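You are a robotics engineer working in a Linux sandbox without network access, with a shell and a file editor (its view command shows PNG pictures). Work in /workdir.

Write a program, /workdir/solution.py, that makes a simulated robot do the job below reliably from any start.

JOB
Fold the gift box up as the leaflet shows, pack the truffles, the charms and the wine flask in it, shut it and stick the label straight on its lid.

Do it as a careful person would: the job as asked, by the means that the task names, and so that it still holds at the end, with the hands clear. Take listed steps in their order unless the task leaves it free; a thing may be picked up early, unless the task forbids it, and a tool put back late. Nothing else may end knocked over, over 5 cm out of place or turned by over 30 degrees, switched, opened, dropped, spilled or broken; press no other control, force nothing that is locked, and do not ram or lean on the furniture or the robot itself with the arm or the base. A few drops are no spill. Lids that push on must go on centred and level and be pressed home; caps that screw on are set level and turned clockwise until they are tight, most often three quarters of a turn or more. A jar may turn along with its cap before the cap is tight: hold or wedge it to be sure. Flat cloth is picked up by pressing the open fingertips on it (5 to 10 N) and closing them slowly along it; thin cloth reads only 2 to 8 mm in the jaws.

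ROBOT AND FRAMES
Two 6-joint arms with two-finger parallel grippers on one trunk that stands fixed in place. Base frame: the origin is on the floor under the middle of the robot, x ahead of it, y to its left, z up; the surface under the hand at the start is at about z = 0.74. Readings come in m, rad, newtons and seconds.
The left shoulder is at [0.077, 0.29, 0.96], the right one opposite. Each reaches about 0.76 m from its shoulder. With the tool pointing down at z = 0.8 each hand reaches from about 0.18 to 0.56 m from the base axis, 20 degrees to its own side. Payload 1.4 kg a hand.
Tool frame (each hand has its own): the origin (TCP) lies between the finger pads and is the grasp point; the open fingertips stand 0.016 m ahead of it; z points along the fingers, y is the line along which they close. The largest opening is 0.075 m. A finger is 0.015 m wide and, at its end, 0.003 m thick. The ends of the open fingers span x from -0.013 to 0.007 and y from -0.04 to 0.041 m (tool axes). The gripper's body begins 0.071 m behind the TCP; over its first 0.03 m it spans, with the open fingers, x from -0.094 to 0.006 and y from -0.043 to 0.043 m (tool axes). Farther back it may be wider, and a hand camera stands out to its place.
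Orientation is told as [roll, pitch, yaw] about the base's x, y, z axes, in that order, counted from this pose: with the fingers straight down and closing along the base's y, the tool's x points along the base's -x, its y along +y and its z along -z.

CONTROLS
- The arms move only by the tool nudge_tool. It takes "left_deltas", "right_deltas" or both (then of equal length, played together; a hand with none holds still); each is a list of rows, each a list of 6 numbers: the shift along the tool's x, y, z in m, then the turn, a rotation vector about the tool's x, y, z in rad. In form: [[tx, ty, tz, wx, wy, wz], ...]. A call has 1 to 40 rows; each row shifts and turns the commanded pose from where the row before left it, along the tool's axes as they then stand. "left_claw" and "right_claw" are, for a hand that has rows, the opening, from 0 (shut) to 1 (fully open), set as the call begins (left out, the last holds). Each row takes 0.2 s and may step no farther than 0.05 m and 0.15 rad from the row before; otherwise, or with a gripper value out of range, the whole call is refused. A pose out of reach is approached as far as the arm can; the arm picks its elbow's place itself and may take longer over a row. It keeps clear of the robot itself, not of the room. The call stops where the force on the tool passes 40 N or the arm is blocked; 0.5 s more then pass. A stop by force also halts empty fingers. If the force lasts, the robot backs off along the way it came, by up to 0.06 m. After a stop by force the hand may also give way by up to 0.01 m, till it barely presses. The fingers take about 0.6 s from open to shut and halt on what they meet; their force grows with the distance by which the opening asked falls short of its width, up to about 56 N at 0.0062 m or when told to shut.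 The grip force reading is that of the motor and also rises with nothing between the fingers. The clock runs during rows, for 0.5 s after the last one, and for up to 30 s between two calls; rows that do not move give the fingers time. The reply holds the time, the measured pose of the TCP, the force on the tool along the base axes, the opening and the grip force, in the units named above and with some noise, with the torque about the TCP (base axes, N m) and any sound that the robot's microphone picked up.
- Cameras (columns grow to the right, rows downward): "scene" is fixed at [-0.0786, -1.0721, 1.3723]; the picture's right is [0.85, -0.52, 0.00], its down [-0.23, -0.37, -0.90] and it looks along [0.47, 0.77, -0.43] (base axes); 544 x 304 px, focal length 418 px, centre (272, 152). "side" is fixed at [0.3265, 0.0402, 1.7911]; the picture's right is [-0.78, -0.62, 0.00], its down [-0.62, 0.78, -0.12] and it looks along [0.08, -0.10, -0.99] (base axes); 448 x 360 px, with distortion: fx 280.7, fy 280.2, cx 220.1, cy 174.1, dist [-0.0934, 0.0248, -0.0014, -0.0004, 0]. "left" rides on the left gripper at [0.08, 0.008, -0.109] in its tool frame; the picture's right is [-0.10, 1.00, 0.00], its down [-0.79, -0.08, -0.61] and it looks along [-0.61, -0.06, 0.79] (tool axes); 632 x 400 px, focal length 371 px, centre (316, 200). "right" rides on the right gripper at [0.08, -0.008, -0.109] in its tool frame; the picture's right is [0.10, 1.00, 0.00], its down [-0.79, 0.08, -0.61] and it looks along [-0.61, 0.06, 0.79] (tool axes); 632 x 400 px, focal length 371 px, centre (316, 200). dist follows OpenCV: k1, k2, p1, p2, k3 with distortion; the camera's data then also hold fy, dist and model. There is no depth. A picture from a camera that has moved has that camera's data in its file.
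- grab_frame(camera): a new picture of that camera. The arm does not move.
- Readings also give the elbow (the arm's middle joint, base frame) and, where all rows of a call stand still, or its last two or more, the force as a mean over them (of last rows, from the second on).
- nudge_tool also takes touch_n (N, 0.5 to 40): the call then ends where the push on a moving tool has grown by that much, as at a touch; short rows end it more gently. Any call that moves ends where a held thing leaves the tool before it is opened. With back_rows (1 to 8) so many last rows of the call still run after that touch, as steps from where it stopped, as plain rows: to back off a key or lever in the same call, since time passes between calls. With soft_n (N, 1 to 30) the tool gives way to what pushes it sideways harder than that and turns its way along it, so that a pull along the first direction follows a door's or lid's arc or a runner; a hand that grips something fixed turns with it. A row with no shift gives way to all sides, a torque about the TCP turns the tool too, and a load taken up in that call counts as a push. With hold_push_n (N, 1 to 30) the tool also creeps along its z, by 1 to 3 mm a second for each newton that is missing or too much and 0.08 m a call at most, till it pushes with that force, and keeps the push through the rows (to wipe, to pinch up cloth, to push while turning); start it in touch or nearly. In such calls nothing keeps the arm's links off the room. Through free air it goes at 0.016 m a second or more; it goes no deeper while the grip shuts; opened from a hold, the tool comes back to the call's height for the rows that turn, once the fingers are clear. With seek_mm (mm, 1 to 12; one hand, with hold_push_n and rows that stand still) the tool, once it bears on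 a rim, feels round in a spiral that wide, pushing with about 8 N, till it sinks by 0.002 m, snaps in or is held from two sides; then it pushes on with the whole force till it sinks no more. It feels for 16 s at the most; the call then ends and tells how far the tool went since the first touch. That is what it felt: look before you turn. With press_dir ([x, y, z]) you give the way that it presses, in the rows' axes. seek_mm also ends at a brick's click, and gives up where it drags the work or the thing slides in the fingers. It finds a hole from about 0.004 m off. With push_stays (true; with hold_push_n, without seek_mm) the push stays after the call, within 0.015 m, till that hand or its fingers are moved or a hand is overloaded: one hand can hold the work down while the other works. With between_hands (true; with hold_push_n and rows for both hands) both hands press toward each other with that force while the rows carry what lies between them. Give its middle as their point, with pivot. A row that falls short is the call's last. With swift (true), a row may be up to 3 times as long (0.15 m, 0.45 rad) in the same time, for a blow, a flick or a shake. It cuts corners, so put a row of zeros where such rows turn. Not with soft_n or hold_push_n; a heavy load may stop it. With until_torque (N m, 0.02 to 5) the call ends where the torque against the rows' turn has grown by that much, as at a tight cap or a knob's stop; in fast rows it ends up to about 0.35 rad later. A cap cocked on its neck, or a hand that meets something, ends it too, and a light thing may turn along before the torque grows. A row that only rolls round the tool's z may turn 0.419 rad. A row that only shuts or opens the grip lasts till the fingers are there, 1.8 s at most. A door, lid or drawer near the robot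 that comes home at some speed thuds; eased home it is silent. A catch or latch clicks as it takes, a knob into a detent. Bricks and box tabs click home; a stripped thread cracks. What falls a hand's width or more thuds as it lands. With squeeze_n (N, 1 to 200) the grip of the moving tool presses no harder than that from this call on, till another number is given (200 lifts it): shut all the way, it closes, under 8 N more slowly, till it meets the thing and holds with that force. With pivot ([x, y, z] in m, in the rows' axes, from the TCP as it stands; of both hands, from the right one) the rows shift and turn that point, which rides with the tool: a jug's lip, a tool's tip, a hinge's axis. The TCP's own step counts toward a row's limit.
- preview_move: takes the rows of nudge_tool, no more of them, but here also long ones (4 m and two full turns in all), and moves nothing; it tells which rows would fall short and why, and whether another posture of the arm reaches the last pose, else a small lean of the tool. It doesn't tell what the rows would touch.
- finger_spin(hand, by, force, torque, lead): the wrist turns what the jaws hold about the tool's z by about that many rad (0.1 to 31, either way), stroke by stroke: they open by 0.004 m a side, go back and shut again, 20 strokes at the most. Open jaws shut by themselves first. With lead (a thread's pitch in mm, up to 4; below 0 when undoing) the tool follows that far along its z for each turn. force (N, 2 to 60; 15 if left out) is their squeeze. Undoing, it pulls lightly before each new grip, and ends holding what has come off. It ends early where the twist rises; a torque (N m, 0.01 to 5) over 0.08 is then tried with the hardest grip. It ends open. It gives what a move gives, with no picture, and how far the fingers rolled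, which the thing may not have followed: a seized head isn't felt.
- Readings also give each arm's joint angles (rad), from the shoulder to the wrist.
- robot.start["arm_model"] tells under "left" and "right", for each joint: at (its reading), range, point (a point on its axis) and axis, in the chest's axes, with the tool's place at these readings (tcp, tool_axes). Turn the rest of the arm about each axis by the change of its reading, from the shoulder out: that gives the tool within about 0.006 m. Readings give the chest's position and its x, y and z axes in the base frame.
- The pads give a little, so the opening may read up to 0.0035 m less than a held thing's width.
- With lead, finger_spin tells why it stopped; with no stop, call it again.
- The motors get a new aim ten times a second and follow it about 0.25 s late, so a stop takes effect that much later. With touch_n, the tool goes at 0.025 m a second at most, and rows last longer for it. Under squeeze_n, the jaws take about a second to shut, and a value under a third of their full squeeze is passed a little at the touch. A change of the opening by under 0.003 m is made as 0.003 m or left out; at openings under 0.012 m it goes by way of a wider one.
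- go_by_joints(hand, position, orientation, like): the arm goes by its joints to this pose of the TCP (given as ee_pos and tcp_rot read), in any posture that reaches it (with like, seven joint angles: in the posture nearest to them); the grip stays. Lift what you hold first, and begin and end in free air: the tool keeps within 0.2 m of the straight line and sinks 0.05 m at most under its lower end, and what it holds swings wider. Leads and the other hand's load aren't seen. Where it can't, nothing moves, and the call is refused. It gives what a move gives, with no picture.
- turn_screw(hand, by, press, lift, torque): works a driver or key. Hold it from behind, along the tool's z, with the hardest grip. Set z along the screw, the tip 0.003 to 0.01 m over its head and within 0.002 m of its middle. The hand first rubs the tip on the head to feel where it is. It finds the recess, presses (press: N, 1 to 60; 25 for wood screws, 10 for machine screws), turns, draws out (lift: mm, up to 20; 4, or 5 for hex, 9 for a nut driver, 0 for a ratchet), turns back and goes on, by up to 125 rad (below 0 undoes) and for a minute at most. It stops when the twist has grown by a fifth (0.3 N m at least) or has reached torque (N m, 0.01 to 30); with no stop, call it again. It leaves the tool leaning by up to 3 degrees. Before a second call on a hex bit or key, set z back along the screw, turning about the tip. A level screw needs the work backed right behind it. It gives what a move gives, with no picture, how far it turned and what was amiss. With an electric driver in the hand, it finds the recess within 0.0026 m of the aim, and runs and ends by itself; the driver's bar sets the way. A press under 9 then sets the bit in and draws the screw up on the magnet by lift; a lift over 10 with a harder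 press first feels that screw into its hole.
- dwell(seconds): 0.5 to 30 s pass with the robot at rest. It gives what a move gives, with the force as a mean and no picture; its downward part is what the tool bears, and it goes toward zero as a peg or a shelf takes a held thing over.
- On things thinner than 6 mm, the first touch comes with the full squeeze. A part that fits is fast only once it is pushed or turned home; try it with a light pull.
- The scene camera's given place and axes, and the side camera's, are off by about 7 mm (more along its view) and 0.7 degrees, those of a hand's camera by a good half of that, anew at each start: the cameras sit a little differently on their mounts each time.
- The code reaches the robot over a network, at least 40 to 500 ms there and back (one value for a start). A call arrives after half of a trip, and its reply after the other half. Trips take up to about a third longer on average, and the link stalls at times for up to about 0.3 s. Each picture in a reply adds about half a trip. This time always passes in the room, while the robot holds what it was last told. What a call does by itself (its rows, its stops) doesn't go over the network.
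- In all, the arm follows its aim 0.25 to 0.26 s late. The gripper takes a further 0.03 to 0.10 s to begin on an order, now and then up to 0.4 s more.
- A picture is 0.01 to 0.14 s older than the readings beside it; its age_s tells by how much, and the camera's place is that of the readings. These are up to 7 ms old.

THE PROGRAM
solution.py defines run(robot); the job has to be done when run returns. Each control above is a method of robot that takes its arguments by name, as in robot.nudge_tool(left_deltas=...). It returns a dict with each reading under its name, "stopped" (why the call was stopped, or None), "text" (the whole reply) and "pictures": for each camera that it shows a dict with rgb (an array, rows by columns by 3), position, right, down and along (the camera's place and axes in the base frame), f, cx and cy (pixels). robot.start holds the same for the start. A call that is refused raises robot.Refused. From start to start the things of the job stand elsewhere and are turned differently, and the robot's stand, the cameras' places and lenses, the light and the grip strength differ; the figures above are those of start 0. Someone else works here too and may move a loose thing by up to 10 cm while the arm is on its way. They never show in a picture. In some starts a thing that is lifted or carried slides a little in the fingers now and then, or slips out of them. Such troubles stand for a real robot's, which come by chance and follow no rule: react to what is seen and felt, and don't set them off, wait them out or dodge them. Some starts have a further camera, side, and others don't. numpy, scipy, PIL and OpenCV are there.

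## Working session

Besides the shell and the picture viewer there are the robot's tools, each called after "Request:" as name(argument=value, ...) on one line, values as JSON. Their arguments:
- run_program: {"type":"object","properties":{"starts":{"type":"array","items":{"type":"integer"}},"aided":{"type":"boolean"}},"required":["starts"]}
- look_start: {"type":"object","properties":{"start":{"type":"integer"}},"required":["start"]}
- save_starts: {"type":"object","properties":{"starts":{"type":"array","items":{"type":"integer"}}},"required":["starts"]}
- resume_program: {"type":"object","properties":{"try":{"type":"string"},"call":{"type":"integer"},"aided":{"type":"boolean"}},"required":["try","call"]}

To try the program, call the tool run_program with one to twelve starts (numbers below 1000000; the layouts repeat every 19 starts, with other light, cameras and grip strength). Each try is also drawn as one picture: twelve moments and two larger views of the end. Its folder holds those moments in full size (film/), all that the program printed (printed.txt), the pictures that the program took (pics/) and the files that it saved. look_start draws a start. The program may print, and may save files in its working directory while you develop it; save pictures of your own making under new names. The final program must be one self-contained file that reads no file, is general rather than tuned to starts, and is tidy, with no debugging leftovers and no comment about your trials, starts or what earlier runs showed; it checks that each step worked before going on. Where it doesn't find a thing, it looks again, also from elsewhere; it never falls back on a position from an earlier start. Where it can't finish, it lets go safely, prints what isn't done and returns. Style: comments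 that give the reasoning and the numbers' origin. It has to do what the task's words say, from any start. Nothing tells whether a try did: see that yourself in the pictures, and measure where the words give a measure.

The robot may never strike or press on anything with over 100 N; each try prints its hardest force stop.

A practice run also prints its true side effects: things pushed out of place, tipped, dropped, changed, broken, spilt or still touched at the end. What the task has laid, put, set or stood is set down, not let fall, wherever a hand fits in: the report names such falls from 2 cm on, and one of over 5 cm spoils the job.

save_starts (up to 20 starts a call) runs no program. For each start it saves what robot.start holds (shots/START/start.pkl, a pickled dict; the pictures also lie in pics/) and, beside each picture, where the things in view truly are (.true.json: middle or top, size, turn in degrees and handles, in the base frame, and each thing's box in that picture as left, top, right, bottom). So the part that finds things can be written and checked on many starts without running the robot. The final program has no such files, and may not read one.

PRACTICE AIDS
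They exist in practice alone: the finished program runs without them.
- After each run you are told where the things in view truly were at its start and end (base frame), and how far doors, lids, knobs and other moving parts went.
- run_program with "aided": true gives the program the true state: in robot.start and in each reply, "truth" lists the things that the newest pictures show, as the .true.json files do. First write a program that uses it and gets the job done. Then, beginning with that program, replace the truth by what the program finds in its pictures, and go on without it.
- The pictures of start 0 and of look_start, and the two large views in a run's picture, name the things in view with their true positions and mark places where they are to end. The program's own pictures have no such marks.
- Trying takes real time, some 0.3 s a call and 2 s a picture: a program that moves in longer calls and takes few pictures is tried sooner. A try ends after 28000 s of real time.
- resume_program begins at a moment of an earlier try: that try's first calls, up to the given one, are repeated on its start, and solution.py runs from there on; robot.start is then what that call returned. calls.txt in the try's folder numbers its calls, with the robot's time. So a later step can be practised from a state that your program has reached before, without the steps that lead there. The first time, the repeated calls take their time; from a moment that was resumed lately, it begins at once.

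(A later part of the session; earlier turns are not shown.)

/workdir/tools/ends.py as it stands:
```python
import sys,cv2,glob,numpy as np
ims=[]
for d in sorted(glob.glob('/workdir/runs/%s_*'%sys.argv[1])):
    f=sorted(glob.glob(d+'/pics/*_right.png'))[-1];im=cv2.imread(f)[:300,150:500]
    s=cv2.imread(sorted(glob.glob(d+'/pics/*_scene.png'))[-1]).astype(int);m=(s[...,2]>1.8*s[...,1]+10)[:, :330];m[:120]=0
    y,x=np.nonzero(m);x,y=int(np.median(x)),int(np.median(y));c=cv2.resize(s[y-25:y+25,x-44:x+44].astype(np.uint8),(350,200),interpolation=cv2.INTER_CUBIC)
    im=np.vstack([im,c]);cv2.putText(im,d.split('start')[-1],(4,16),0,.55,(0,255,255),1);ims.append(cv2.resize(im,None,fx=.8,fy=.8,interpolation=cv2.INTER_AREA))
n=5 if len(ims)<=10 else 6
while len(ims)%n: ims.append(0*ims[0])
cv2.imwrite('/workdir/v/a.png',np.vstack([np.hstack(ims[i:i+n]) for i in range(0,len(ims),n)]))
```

```bash
cd /workdir && python3 tools/ends.py 165; ls runs | grep '^165'; for d in runs/165_*; do echo "== $d"; cat $d/printed.txt | tail -8; done; cmp solution.py old/final_v3.py && echo same
```

```text
165_start313
165_start314
165_start315
165_start316
165_start317
165_start318
165_start319
165_start320
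165_start321
165_start322
165_start323
165_start324
== runs/165_start313
== runs/165_start314
== runs/165_start315
== runs/165_start316
Stopped (stopped in row 2 (left hand): the force on the tool passed its limit at 40 N (the readings are from after the stop); the commanded pose is now the measured one). Not done: folding the left side wall, folding the right side wall, packing the goods, shutting the box, sticking the label on.
== runs/165_start317
== runs/165_start318
== runs/165_start319
== runs/165_start320
== runs/165_start321
== runs/165_start322
== runs/165_start323
== runs/165_start324
same
```

```bash
cd /workdir && sed -n 1,75p src/e_fold.py; echo ......; sed -n 380,570p src/e_fold.py
```

```text
# ---------------------------------------------------------------- folding floor and walls

# The creases are stiff, and spring back by half of their turn or by some 60 degrees,
# whichever is less. So each is bent well past its place, with the box held against it.

def on_panel(name, angles, X, Y, gap=0.0):
    """A point of the flat blank, `gap` outside the folded panel, and the panel's inward normal."""
    T = panel_poses(angles)[name]
    return apply(T, (X, Y, -gap)), T[:3, 2]


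def front_grip(s, out=30, Y=62, z=35, tilt=0):
    """The jaws on the front wall; the wrist leans `out` to leave room for the other arm."""
    R = expm([0, np.radians(tilt), 0]) @ attitude(-90 * s, 0, out * s)
    return Way(R, (-56.5 + z * sind(tilt), Y * s, z * cosd(tilt)), step=15)


def wall_grip(s, out=0):
    """The jaws deep on a rolled side wall; the wrist leans away from the upright lid."""
    return Way(attitude(0, -13, out * s), (-25, 90 * s, 10), step=15)


def lid_grip(back):
    """The right jaws on the lid's far corner, from the side; they can't lean back with it."""
    T = panel_poses({"back": back, "lid": 2})["lid"]
    R = expm([0, np.radians(min(88 - back, 8)), 0]) @ attitude(90, 0, -52)
    return Way(R, apply(T, (222, -62, 1.3)), step=15)


LOOSE = {"back": 9, "lid": 4}           # how far they stray, till the side walls hold them


class Folder(Worker):
    """Folds the blank into an open box."""

    def attempt(self, what, side, step, *arguments, tries=3):
        """Runs a step, which checks its own result, till it has worked.

        In between, the hand on `side` looks where the box has got to, unless that is None.
        """
        holding = set(self.holds)
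        for k in range(tries):
            self.retries = k
            try:
                return step(*arguments)
            except Trouble as trouble:
                why = trouble
            for s in NAME:
                if s in holding and s in self.holds:
                    self.hold(s, 8)
                else:
                    self.withdraw(s)
            if side:
                self.look(side, LOOSE)
        raise Trouble("%s: %s" % (what, why))

    def check(self, side, crease, expected, least, creases=None, spot=NEAR):
        """Looks whether a crease has stayed bent."""
        self.box.angles[crease] = expected
        views = self.look(side, {crease: 7, **(creases or {})}, spot)
        self.box.measure(views, crease, np.arange(-100, 31, 5))
        if self.box.angles[crease] < least:
            raise Trouble("the crease has not stayed bent")

    # ------------------------------------------------------------ holding the box

    def take(self, side, way, approach, opening, push):
        def grip():
            self.go(side, approach + [way], opening)
            self.go(side, [way.but(rest=3)], 0)
            if not self.pinches(side):
                raise Trouble("the jaws have missed it")

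......
        self.go(s, [at(110, -50, -8, 33), clear, clear.but((0, 50 * s, 80), step=20)])
        # An ear that stands far out is lifted by the side wall, and takes the front wall back.
        self.check(s, ear, 80, 76 if self.retries < 2 else 55, LOOSE)

    # ------------------------------------------------------------ the side walls

    def raise_flap(self, s):
        """The holding hand tips the box, so that the other can fork the flap and crease it."""
        grip = self.holds[-s][1]
        lift = (1, 0, 16) if s == LEFT else (0, 0, 1)

        def fork(Y, z, lean=48, force=(0, 0, 0), step=12):
            return Way(attitude(0, 0, lean * s), (-15, Y * s, z), (0, 32.5 * s, 16), force, step)

        def at(angle, radius, lean, push=0.0):
            return fork(93.4 + radius * cosd(angle) + 1.5 * sind(angle),
                        1.5 + radius * sind(angle) - 1.5 * cosd(angle), lean,
                        (0, -s * push * sind(angle), push * cosd(angle)))

        self.both({-s: [grip.but(lift).within(about((0, -93 * s, 0), (4.8 * s, 0, 0)))],
                   s: [fork(255, 90, step=40)]}, {s: 65})
        self.go(s, [fork(254, 12, step=25), fork(220, 11, step=8)])
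        self.both({-s: [grip.but((0, 0, 2)), grip.but(force=(0, 0, -10))],
                   s: [at(7, 125, 48), at(12, 122, 48, 0.5)]})
        # The fork moves in toward the crease: pushed at its end, the flap would bend at the next one.
        self.go(s, [at(20, 112, 48, 1), at(30, 102, 48, 2), at(45, 97, 45, 2), at(60, 95, 38, 2),
                    at(78, 95, 30, 2)])
        self.wait(3)
        self.go(s, [at(55, 97, 40), at(35, 105, 48), at(25, 135, 48), at(22, 165, 48), at(45, 200, 40)])
        self.box.angles.update({("top", s): 4, ("inner", s): 3})
        self.check(s, ("outer", s), 26, 14, {**LOOSE, ("top", s): 7}, FAR)

    def roll_wall(self, s):
        """Stands the outer wall up, and turns the inner wall over it into the box."""
        angles = self.box.angles
        end = on_panel(("inner", s), angles, 0, 240 * s)[0]
        under = min(22, np.degrees(np.arctan2(end[2], abs(end[1]) - 93.4)) - 8)

        def stick(angle, radius, lean, push=0.0):
            normal = np.array([0, -s * sind(angle), cosd(angle)])
            p = (-36, s * (93.4 + radius * cosd(angle)), 1.5 + radius * sind(angle))
            return Way(attitude(0, -10, lean * s), p - 5 * normal, force=push * normal, step=12)

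        def over(angle, radius, lean, push=3.0):
            normal = np.array([0, -s * sind(angle), cosd(angle)])
            p = (-34, s * (90 + radius * cosd(angle)), 72 + radius * sind(angle))
            return Way(attitude(0, -11, lean * s), p - 3 * normal, (0, -39 * s, 16), push * normal, 10)

        # The shut fingers go under the flap's free end, and raise it like a stick.
        self.go(s, [stick(45, 200, 40).but(step=40), stick(under - 2, 170, 40),
                    stick(under, 128, 40)], 0)
        self.go(s, [stick(45, 126, 40, 1), stick(60, 124, 36, 1.5), stick(75, 122, 28, 1.5),
                    stick(90, 120, 22, 2), over(100, 50, 20, 0).but((0, 2 * s, 0))])
        # Opened, the inner finger goes on with the flap while the outer one stays outside the box.
        self.go(s, [over(100, 50, 20, 0).but(rest=2)], OPENING)
        self.go(s, [over(110, 45, 20), over(130, 42, 18), over(150, 42, 15), over(170, 42, 12),
                    over(190, 48, 8), over(210, 54, 4)])

    def pinch_wall(self, s):
        """Presses the two layers together, which also grips the ears between them."""
        grip = wall_grip(s).but((0, 0, 28))
        for width, out in ((55, 5), (40, 3), (25, 1)):      # leaning out, it clears the other arm
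            self.go(s, [wall_grip(s, out).but((0, s * (5 - width / 2), 28), rest=1)], width)
        self.go(s, [grip.but((0, -2 * s, 0), rest=3)], 0)
        self.holds[s] = self.box.frame, grip
        for name in ("outer", "top", "inner", "front ear", "back ear"):
            self.box.angles[name, s] = 90
        self.hold(s, 6)

    def lock_wall(self, s):
        """Slides down the pinched wall, which draws the tabs into the floor till they click."""
        (frame, high), grip, clicks = self.holds[s], wall_grip(s), self.clicks
        z = high.p[2]
        for k in range(3):
            if k or self.arm[s].width > 10.5:   # two layers and an ear read 9 mm
                # The tabs have stuck on the floor short of their slots. A low pinch shifts them.
                with contextlib.suppress(Trouble):      # the other wrist may bar the last bit
                    self.go(s, [wall_grip(s, 3).but((0, -3 * s, z - 10), rest=2),
                                wall_grip(s, 4).but((0, -7 * s, 0), step=8)], 36)
                self.go(s, [wall_grip(s, 1).but((0, -2 * s, 0), rest=5)], 0, squeeze_n=200)
                self.go(s, [grip.but(rest=2), high.but(step=10)], 20)
            # The pads slide under twice their squeeze. Aimed just past them, the hand pushes
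            # with 30 N at most.
            squeeze, z = 16, high.p[2]
            self.go(s, [high.but(rest=4)], 0, squeeze_n=squeeze)
            while self.clicks == clicks and z > 16 and squeeze > 6:
                with contextlib.suppress(Trouble):      # a stop by force: the pads have stuck
                    lower = grip.but((0, 0, z - 14), force=(0, 0, -20), step=3, rest=2)
                    self.go(s, [lower], 0, squeeze_n=squeeze)
                before, z = z, apply(inv(frame) @ self.arm[s].true(), TIP)[2]
                squeeze -= 2 if z > before - 1.5 else 0
            self.go(s, [grip.but((0, 0, z - 10))])
            if self.clicks > clicks:
                break
        else:
            raise Trouble("the %s wall's tabs don't click home" % NAME[s])
        self.go(s, [grip.but((0, 0, z - 10), rest=2), grip.but(step=10)], 22, squeeze_n=200)
        self.go(s, [grip.but(rest=3)], 0)
        self.holds[s] = frame, grip

    def seat_wall(self, s):
        """Presses the wall's top down on the ears, which sets the front and back walls square."""
        # Laid across it, the finger bears on the top's inner edge.
        across = Way(attitude(-15 * s, 0, 50 * s), (-36, 85 * s, 75), (0, 5.5 * s, 2), step=4)
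        self.go(s, [across.but((-10, 10 * s, 35), step=30), across.but((0, 0, 6), step=12)], 0)
        self.go(s, [across.but((0, 0, -3), force=(0, 0, -18), rest=3)])
        self.go(s, [across.but((0, 0, 6)), across.but((-10, 10 * s, 35), step=15)])

    # ------------------------------------------------------------ in the leaflet's order

    def raise_walls(self):
        s, caught = self.attempt("raising the front wall", None, self.lift_front, tries=4)

        def work(job):
            job.holds[s] = job.holds[s][0], front_grip(s)
            job.hold(s, 6)
            job.box.angles["front"] = 90
            job.look(-s, {"front": 3})
            # The right hand is to hold the wall, and exactly.
            for taker in [RIGHT] if s == LEFT else [LEFT, RIGHT] if caught else []:
                job.take_front(taker, front_grip(taker), 6)
                job.let_go(-taker)
                job.look(-taker, {"front": 3})
            job.attempt("raising the back wall", LEFT, job.flip)
            job.set_front()

        self.holds[s] = self.holds[s][0], front_grip(s, tilt=-4)
        self.carry(s, (333, -20, 0), work, 0)
        work(self)

    def fold_left_ears(self):
        def work(job):
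            job.look(LEFT, LOOSE)
            job.attempt("folding an ear", LEFT, job.fold_back_ear, LEFT, 138)
            job.attempt("folding an ear", LEFT, job.fold_front_ear, LEFT)
            job.attempt("raising the left wall", LEFT, job.raise_flap, LEFT)

        self.carry(RIGHT, (330, -10, 0), work, 8)
        work(self)

    def fold_left_side(self):
        def work(job):
            job.look(LEFT, LOOSE)
            job.take_lid()
            job.roll_wall(LEFT)
            job.pinch_wall(LEFT)
            job.lock_wall(LEFT)
            job.let_go(RIGHT)
            job.box.angles.update(back=84, front=87, lid=0)

        self.carry(RIGHT, (330, 0, 0), work, 8)
        work(self)

    def fold_right_side(self):
        def work(job):
            job.look(RIGHT, {"front": 3, "back": 3, "lid": 4})
            job.attempt("folding an ear", RIGHT, job.fold_back_ear, RIGHT, 146)
            job.attempt("folding an ear", RIGHT, job.fold_front_ear, RIGHT)
            job.attempt("raising the right wall", RIGHT, job.raise_flap, RIGHT)
            job.roll_wall(RIGHT)
            # The pushes have shifted the box, and the holding wrist has to follow to leave room.
            job.holds[LEFT] = job.box.frame, job.holds[LEFT][1]
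            job.hold(LEFT, 8)
            job.pinch_wall(RIGHT)
            job.lock_wall(RIGHT)
            for s in NAME:
                job.hold(-s, 8)
                job.let_go(s)
                job.seat_wall(s)
                if s == LEFT:
                    job.take_wall(s, 8)
            job.box.angles.update(front=89, back=89, lid=0)

        self.carry(LEFT, (330, 50, 0), work, 8)
        work(self)
        self.park(RIGHT)
```

View /workdir/v/a.png

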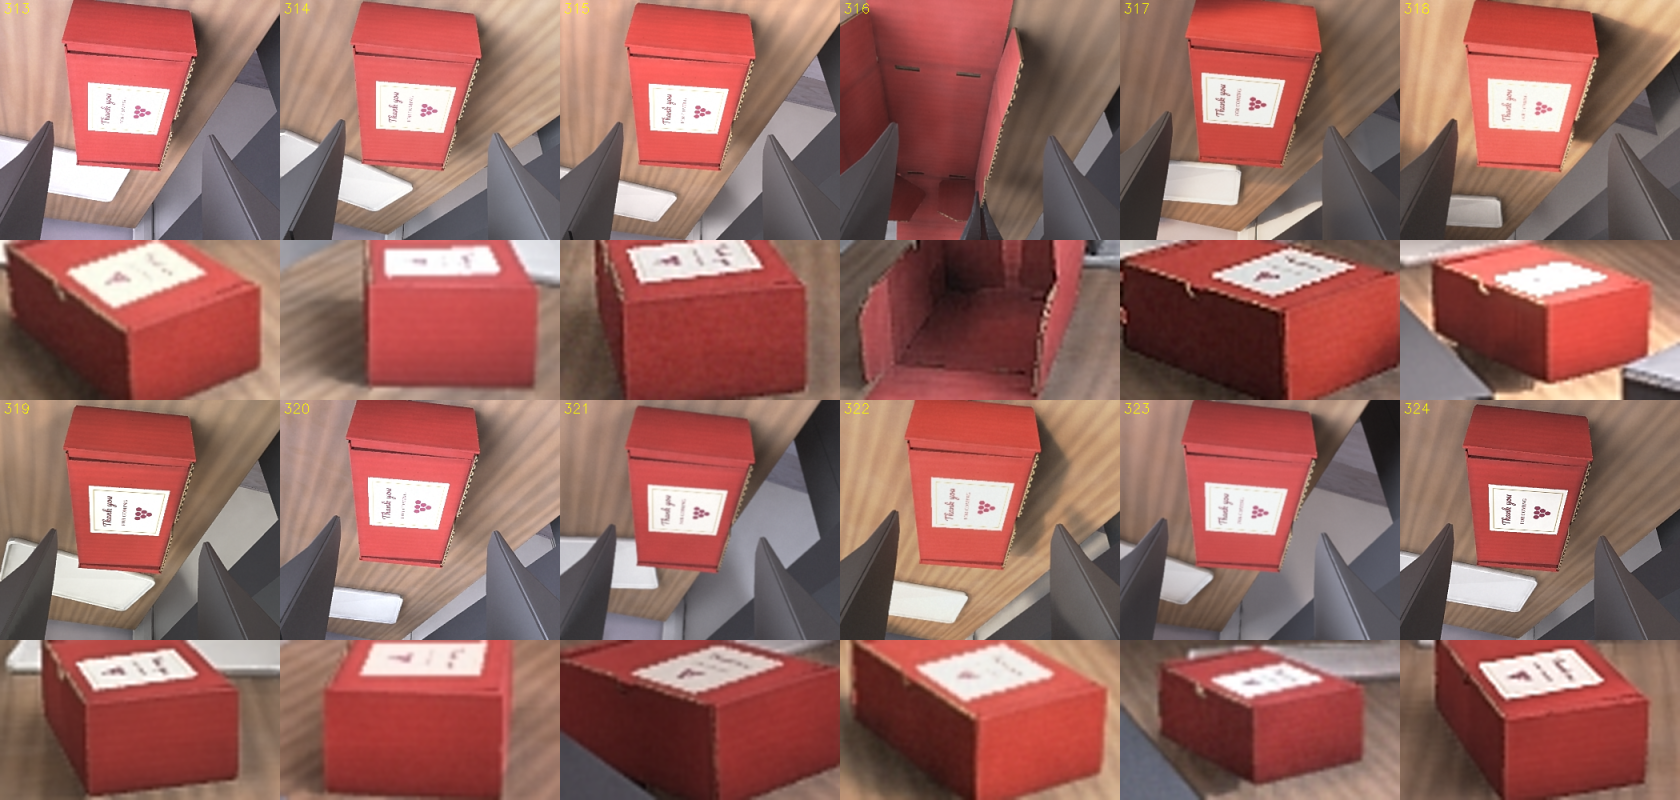

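```bash
cd /workdir && ls runs/165_start316 runs/165_start316/pics | head -120; tail -32 runs/165_start316/calls.txt | cut -c1-330
```

```text
runs/165_start316:
calls.txt
film
film.png
pics
printed.txt
solution.py

runs/165_start316/pics:
000_left.json
000_left.png
000_right.json
000_right.png
000_scene.json
000_scene.png
000_side.json
000_side.png
003_scene.json
003_scene.png
005_left.json
005_left.png
008_left.json
008_left.png
011_left.json
011_left.png
014_left.json
014_left.png
017_left.json
017_left.png
021_right.json
021_right.png
024_right.json
024_right.png
027_right.json
027_right.png
030_right.json
030_right.png
032_right.json
032_right.png
035_scene.json
035_scene.png
038_left.json
038_left.png
039_scene.json
039_scene.png
043_right.json
043_right.png
044_scene.json
044_scene.png
049_left.json
049_left.png
050_scene.json
050_scene.png
062_left.json
062_left.png
063_scene.json
063_scene.png
088_right.json
088_right.png
089_scene.json
089_scene.png
095_right.json
095_right.png
096_scene.json
096_scene.png
104_left.json
104_left.png
105_scene.json
105_scene.png
127_left.json
127_left.png
128_scene.json
128_scene.png
142_left.json
142_left.png
143_scene.json
143_scene.png
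150_left.json
150_left.png
151_scene.json
151_scene.png
158_left.json
158_left.png
159_scene.json
159_scene.png
168_left.json
168_left.png
169_scene.json
169_scene.png
178_left.json
178_left.png
179_scene.json
179_scene.png
183_left.json
183_left.png
184_scene.json
184_scene.png
191_right.json
191_right.png
192_scene.json
192_scene.png
199_left.json
199_left.png
200_scene.json
200_scene.png
154 387.5 s nudge_tool
155 388.8 s nudge_tool
156 390.0 s nudge_tool
157 392.7 s nudge_tool
158 395.7 s nudge_tool
159 396.1 s grab_frame
160 396.5 s grab_frame
161 401.4 s nudge_tool
162 403.4 s nudge_tool
163 404.8 s nudge_tool
164 405.9 s nudge_tool
165 408.8 s nudge_tool
166 411.8 s nudge_tool
167 412.1 s grab_frame
168 412.6 s grab_frame
169 414.0 s nudge_tool
170 419.9 s nudge_tool
171 424.2 s nudge_tool
172 425.6 s nudge_tool
173 428.6 s nudge_tool
174 430.0 s nudge_tool
175 431.2 s nudge_tool
176 432.4 s nudge_tool
177 434.1 s nudge_tool
178 435.8 s nudge_tool
179 438.0 s nudge_tool
180 439.1 s nudge_tool
181 440.8 s nudge_tool
182 443.4 s nudge_tool
183 445.5 s nudge_tool
184 447.1 s nudge_tool
185 450.1 s nudge_tool
```

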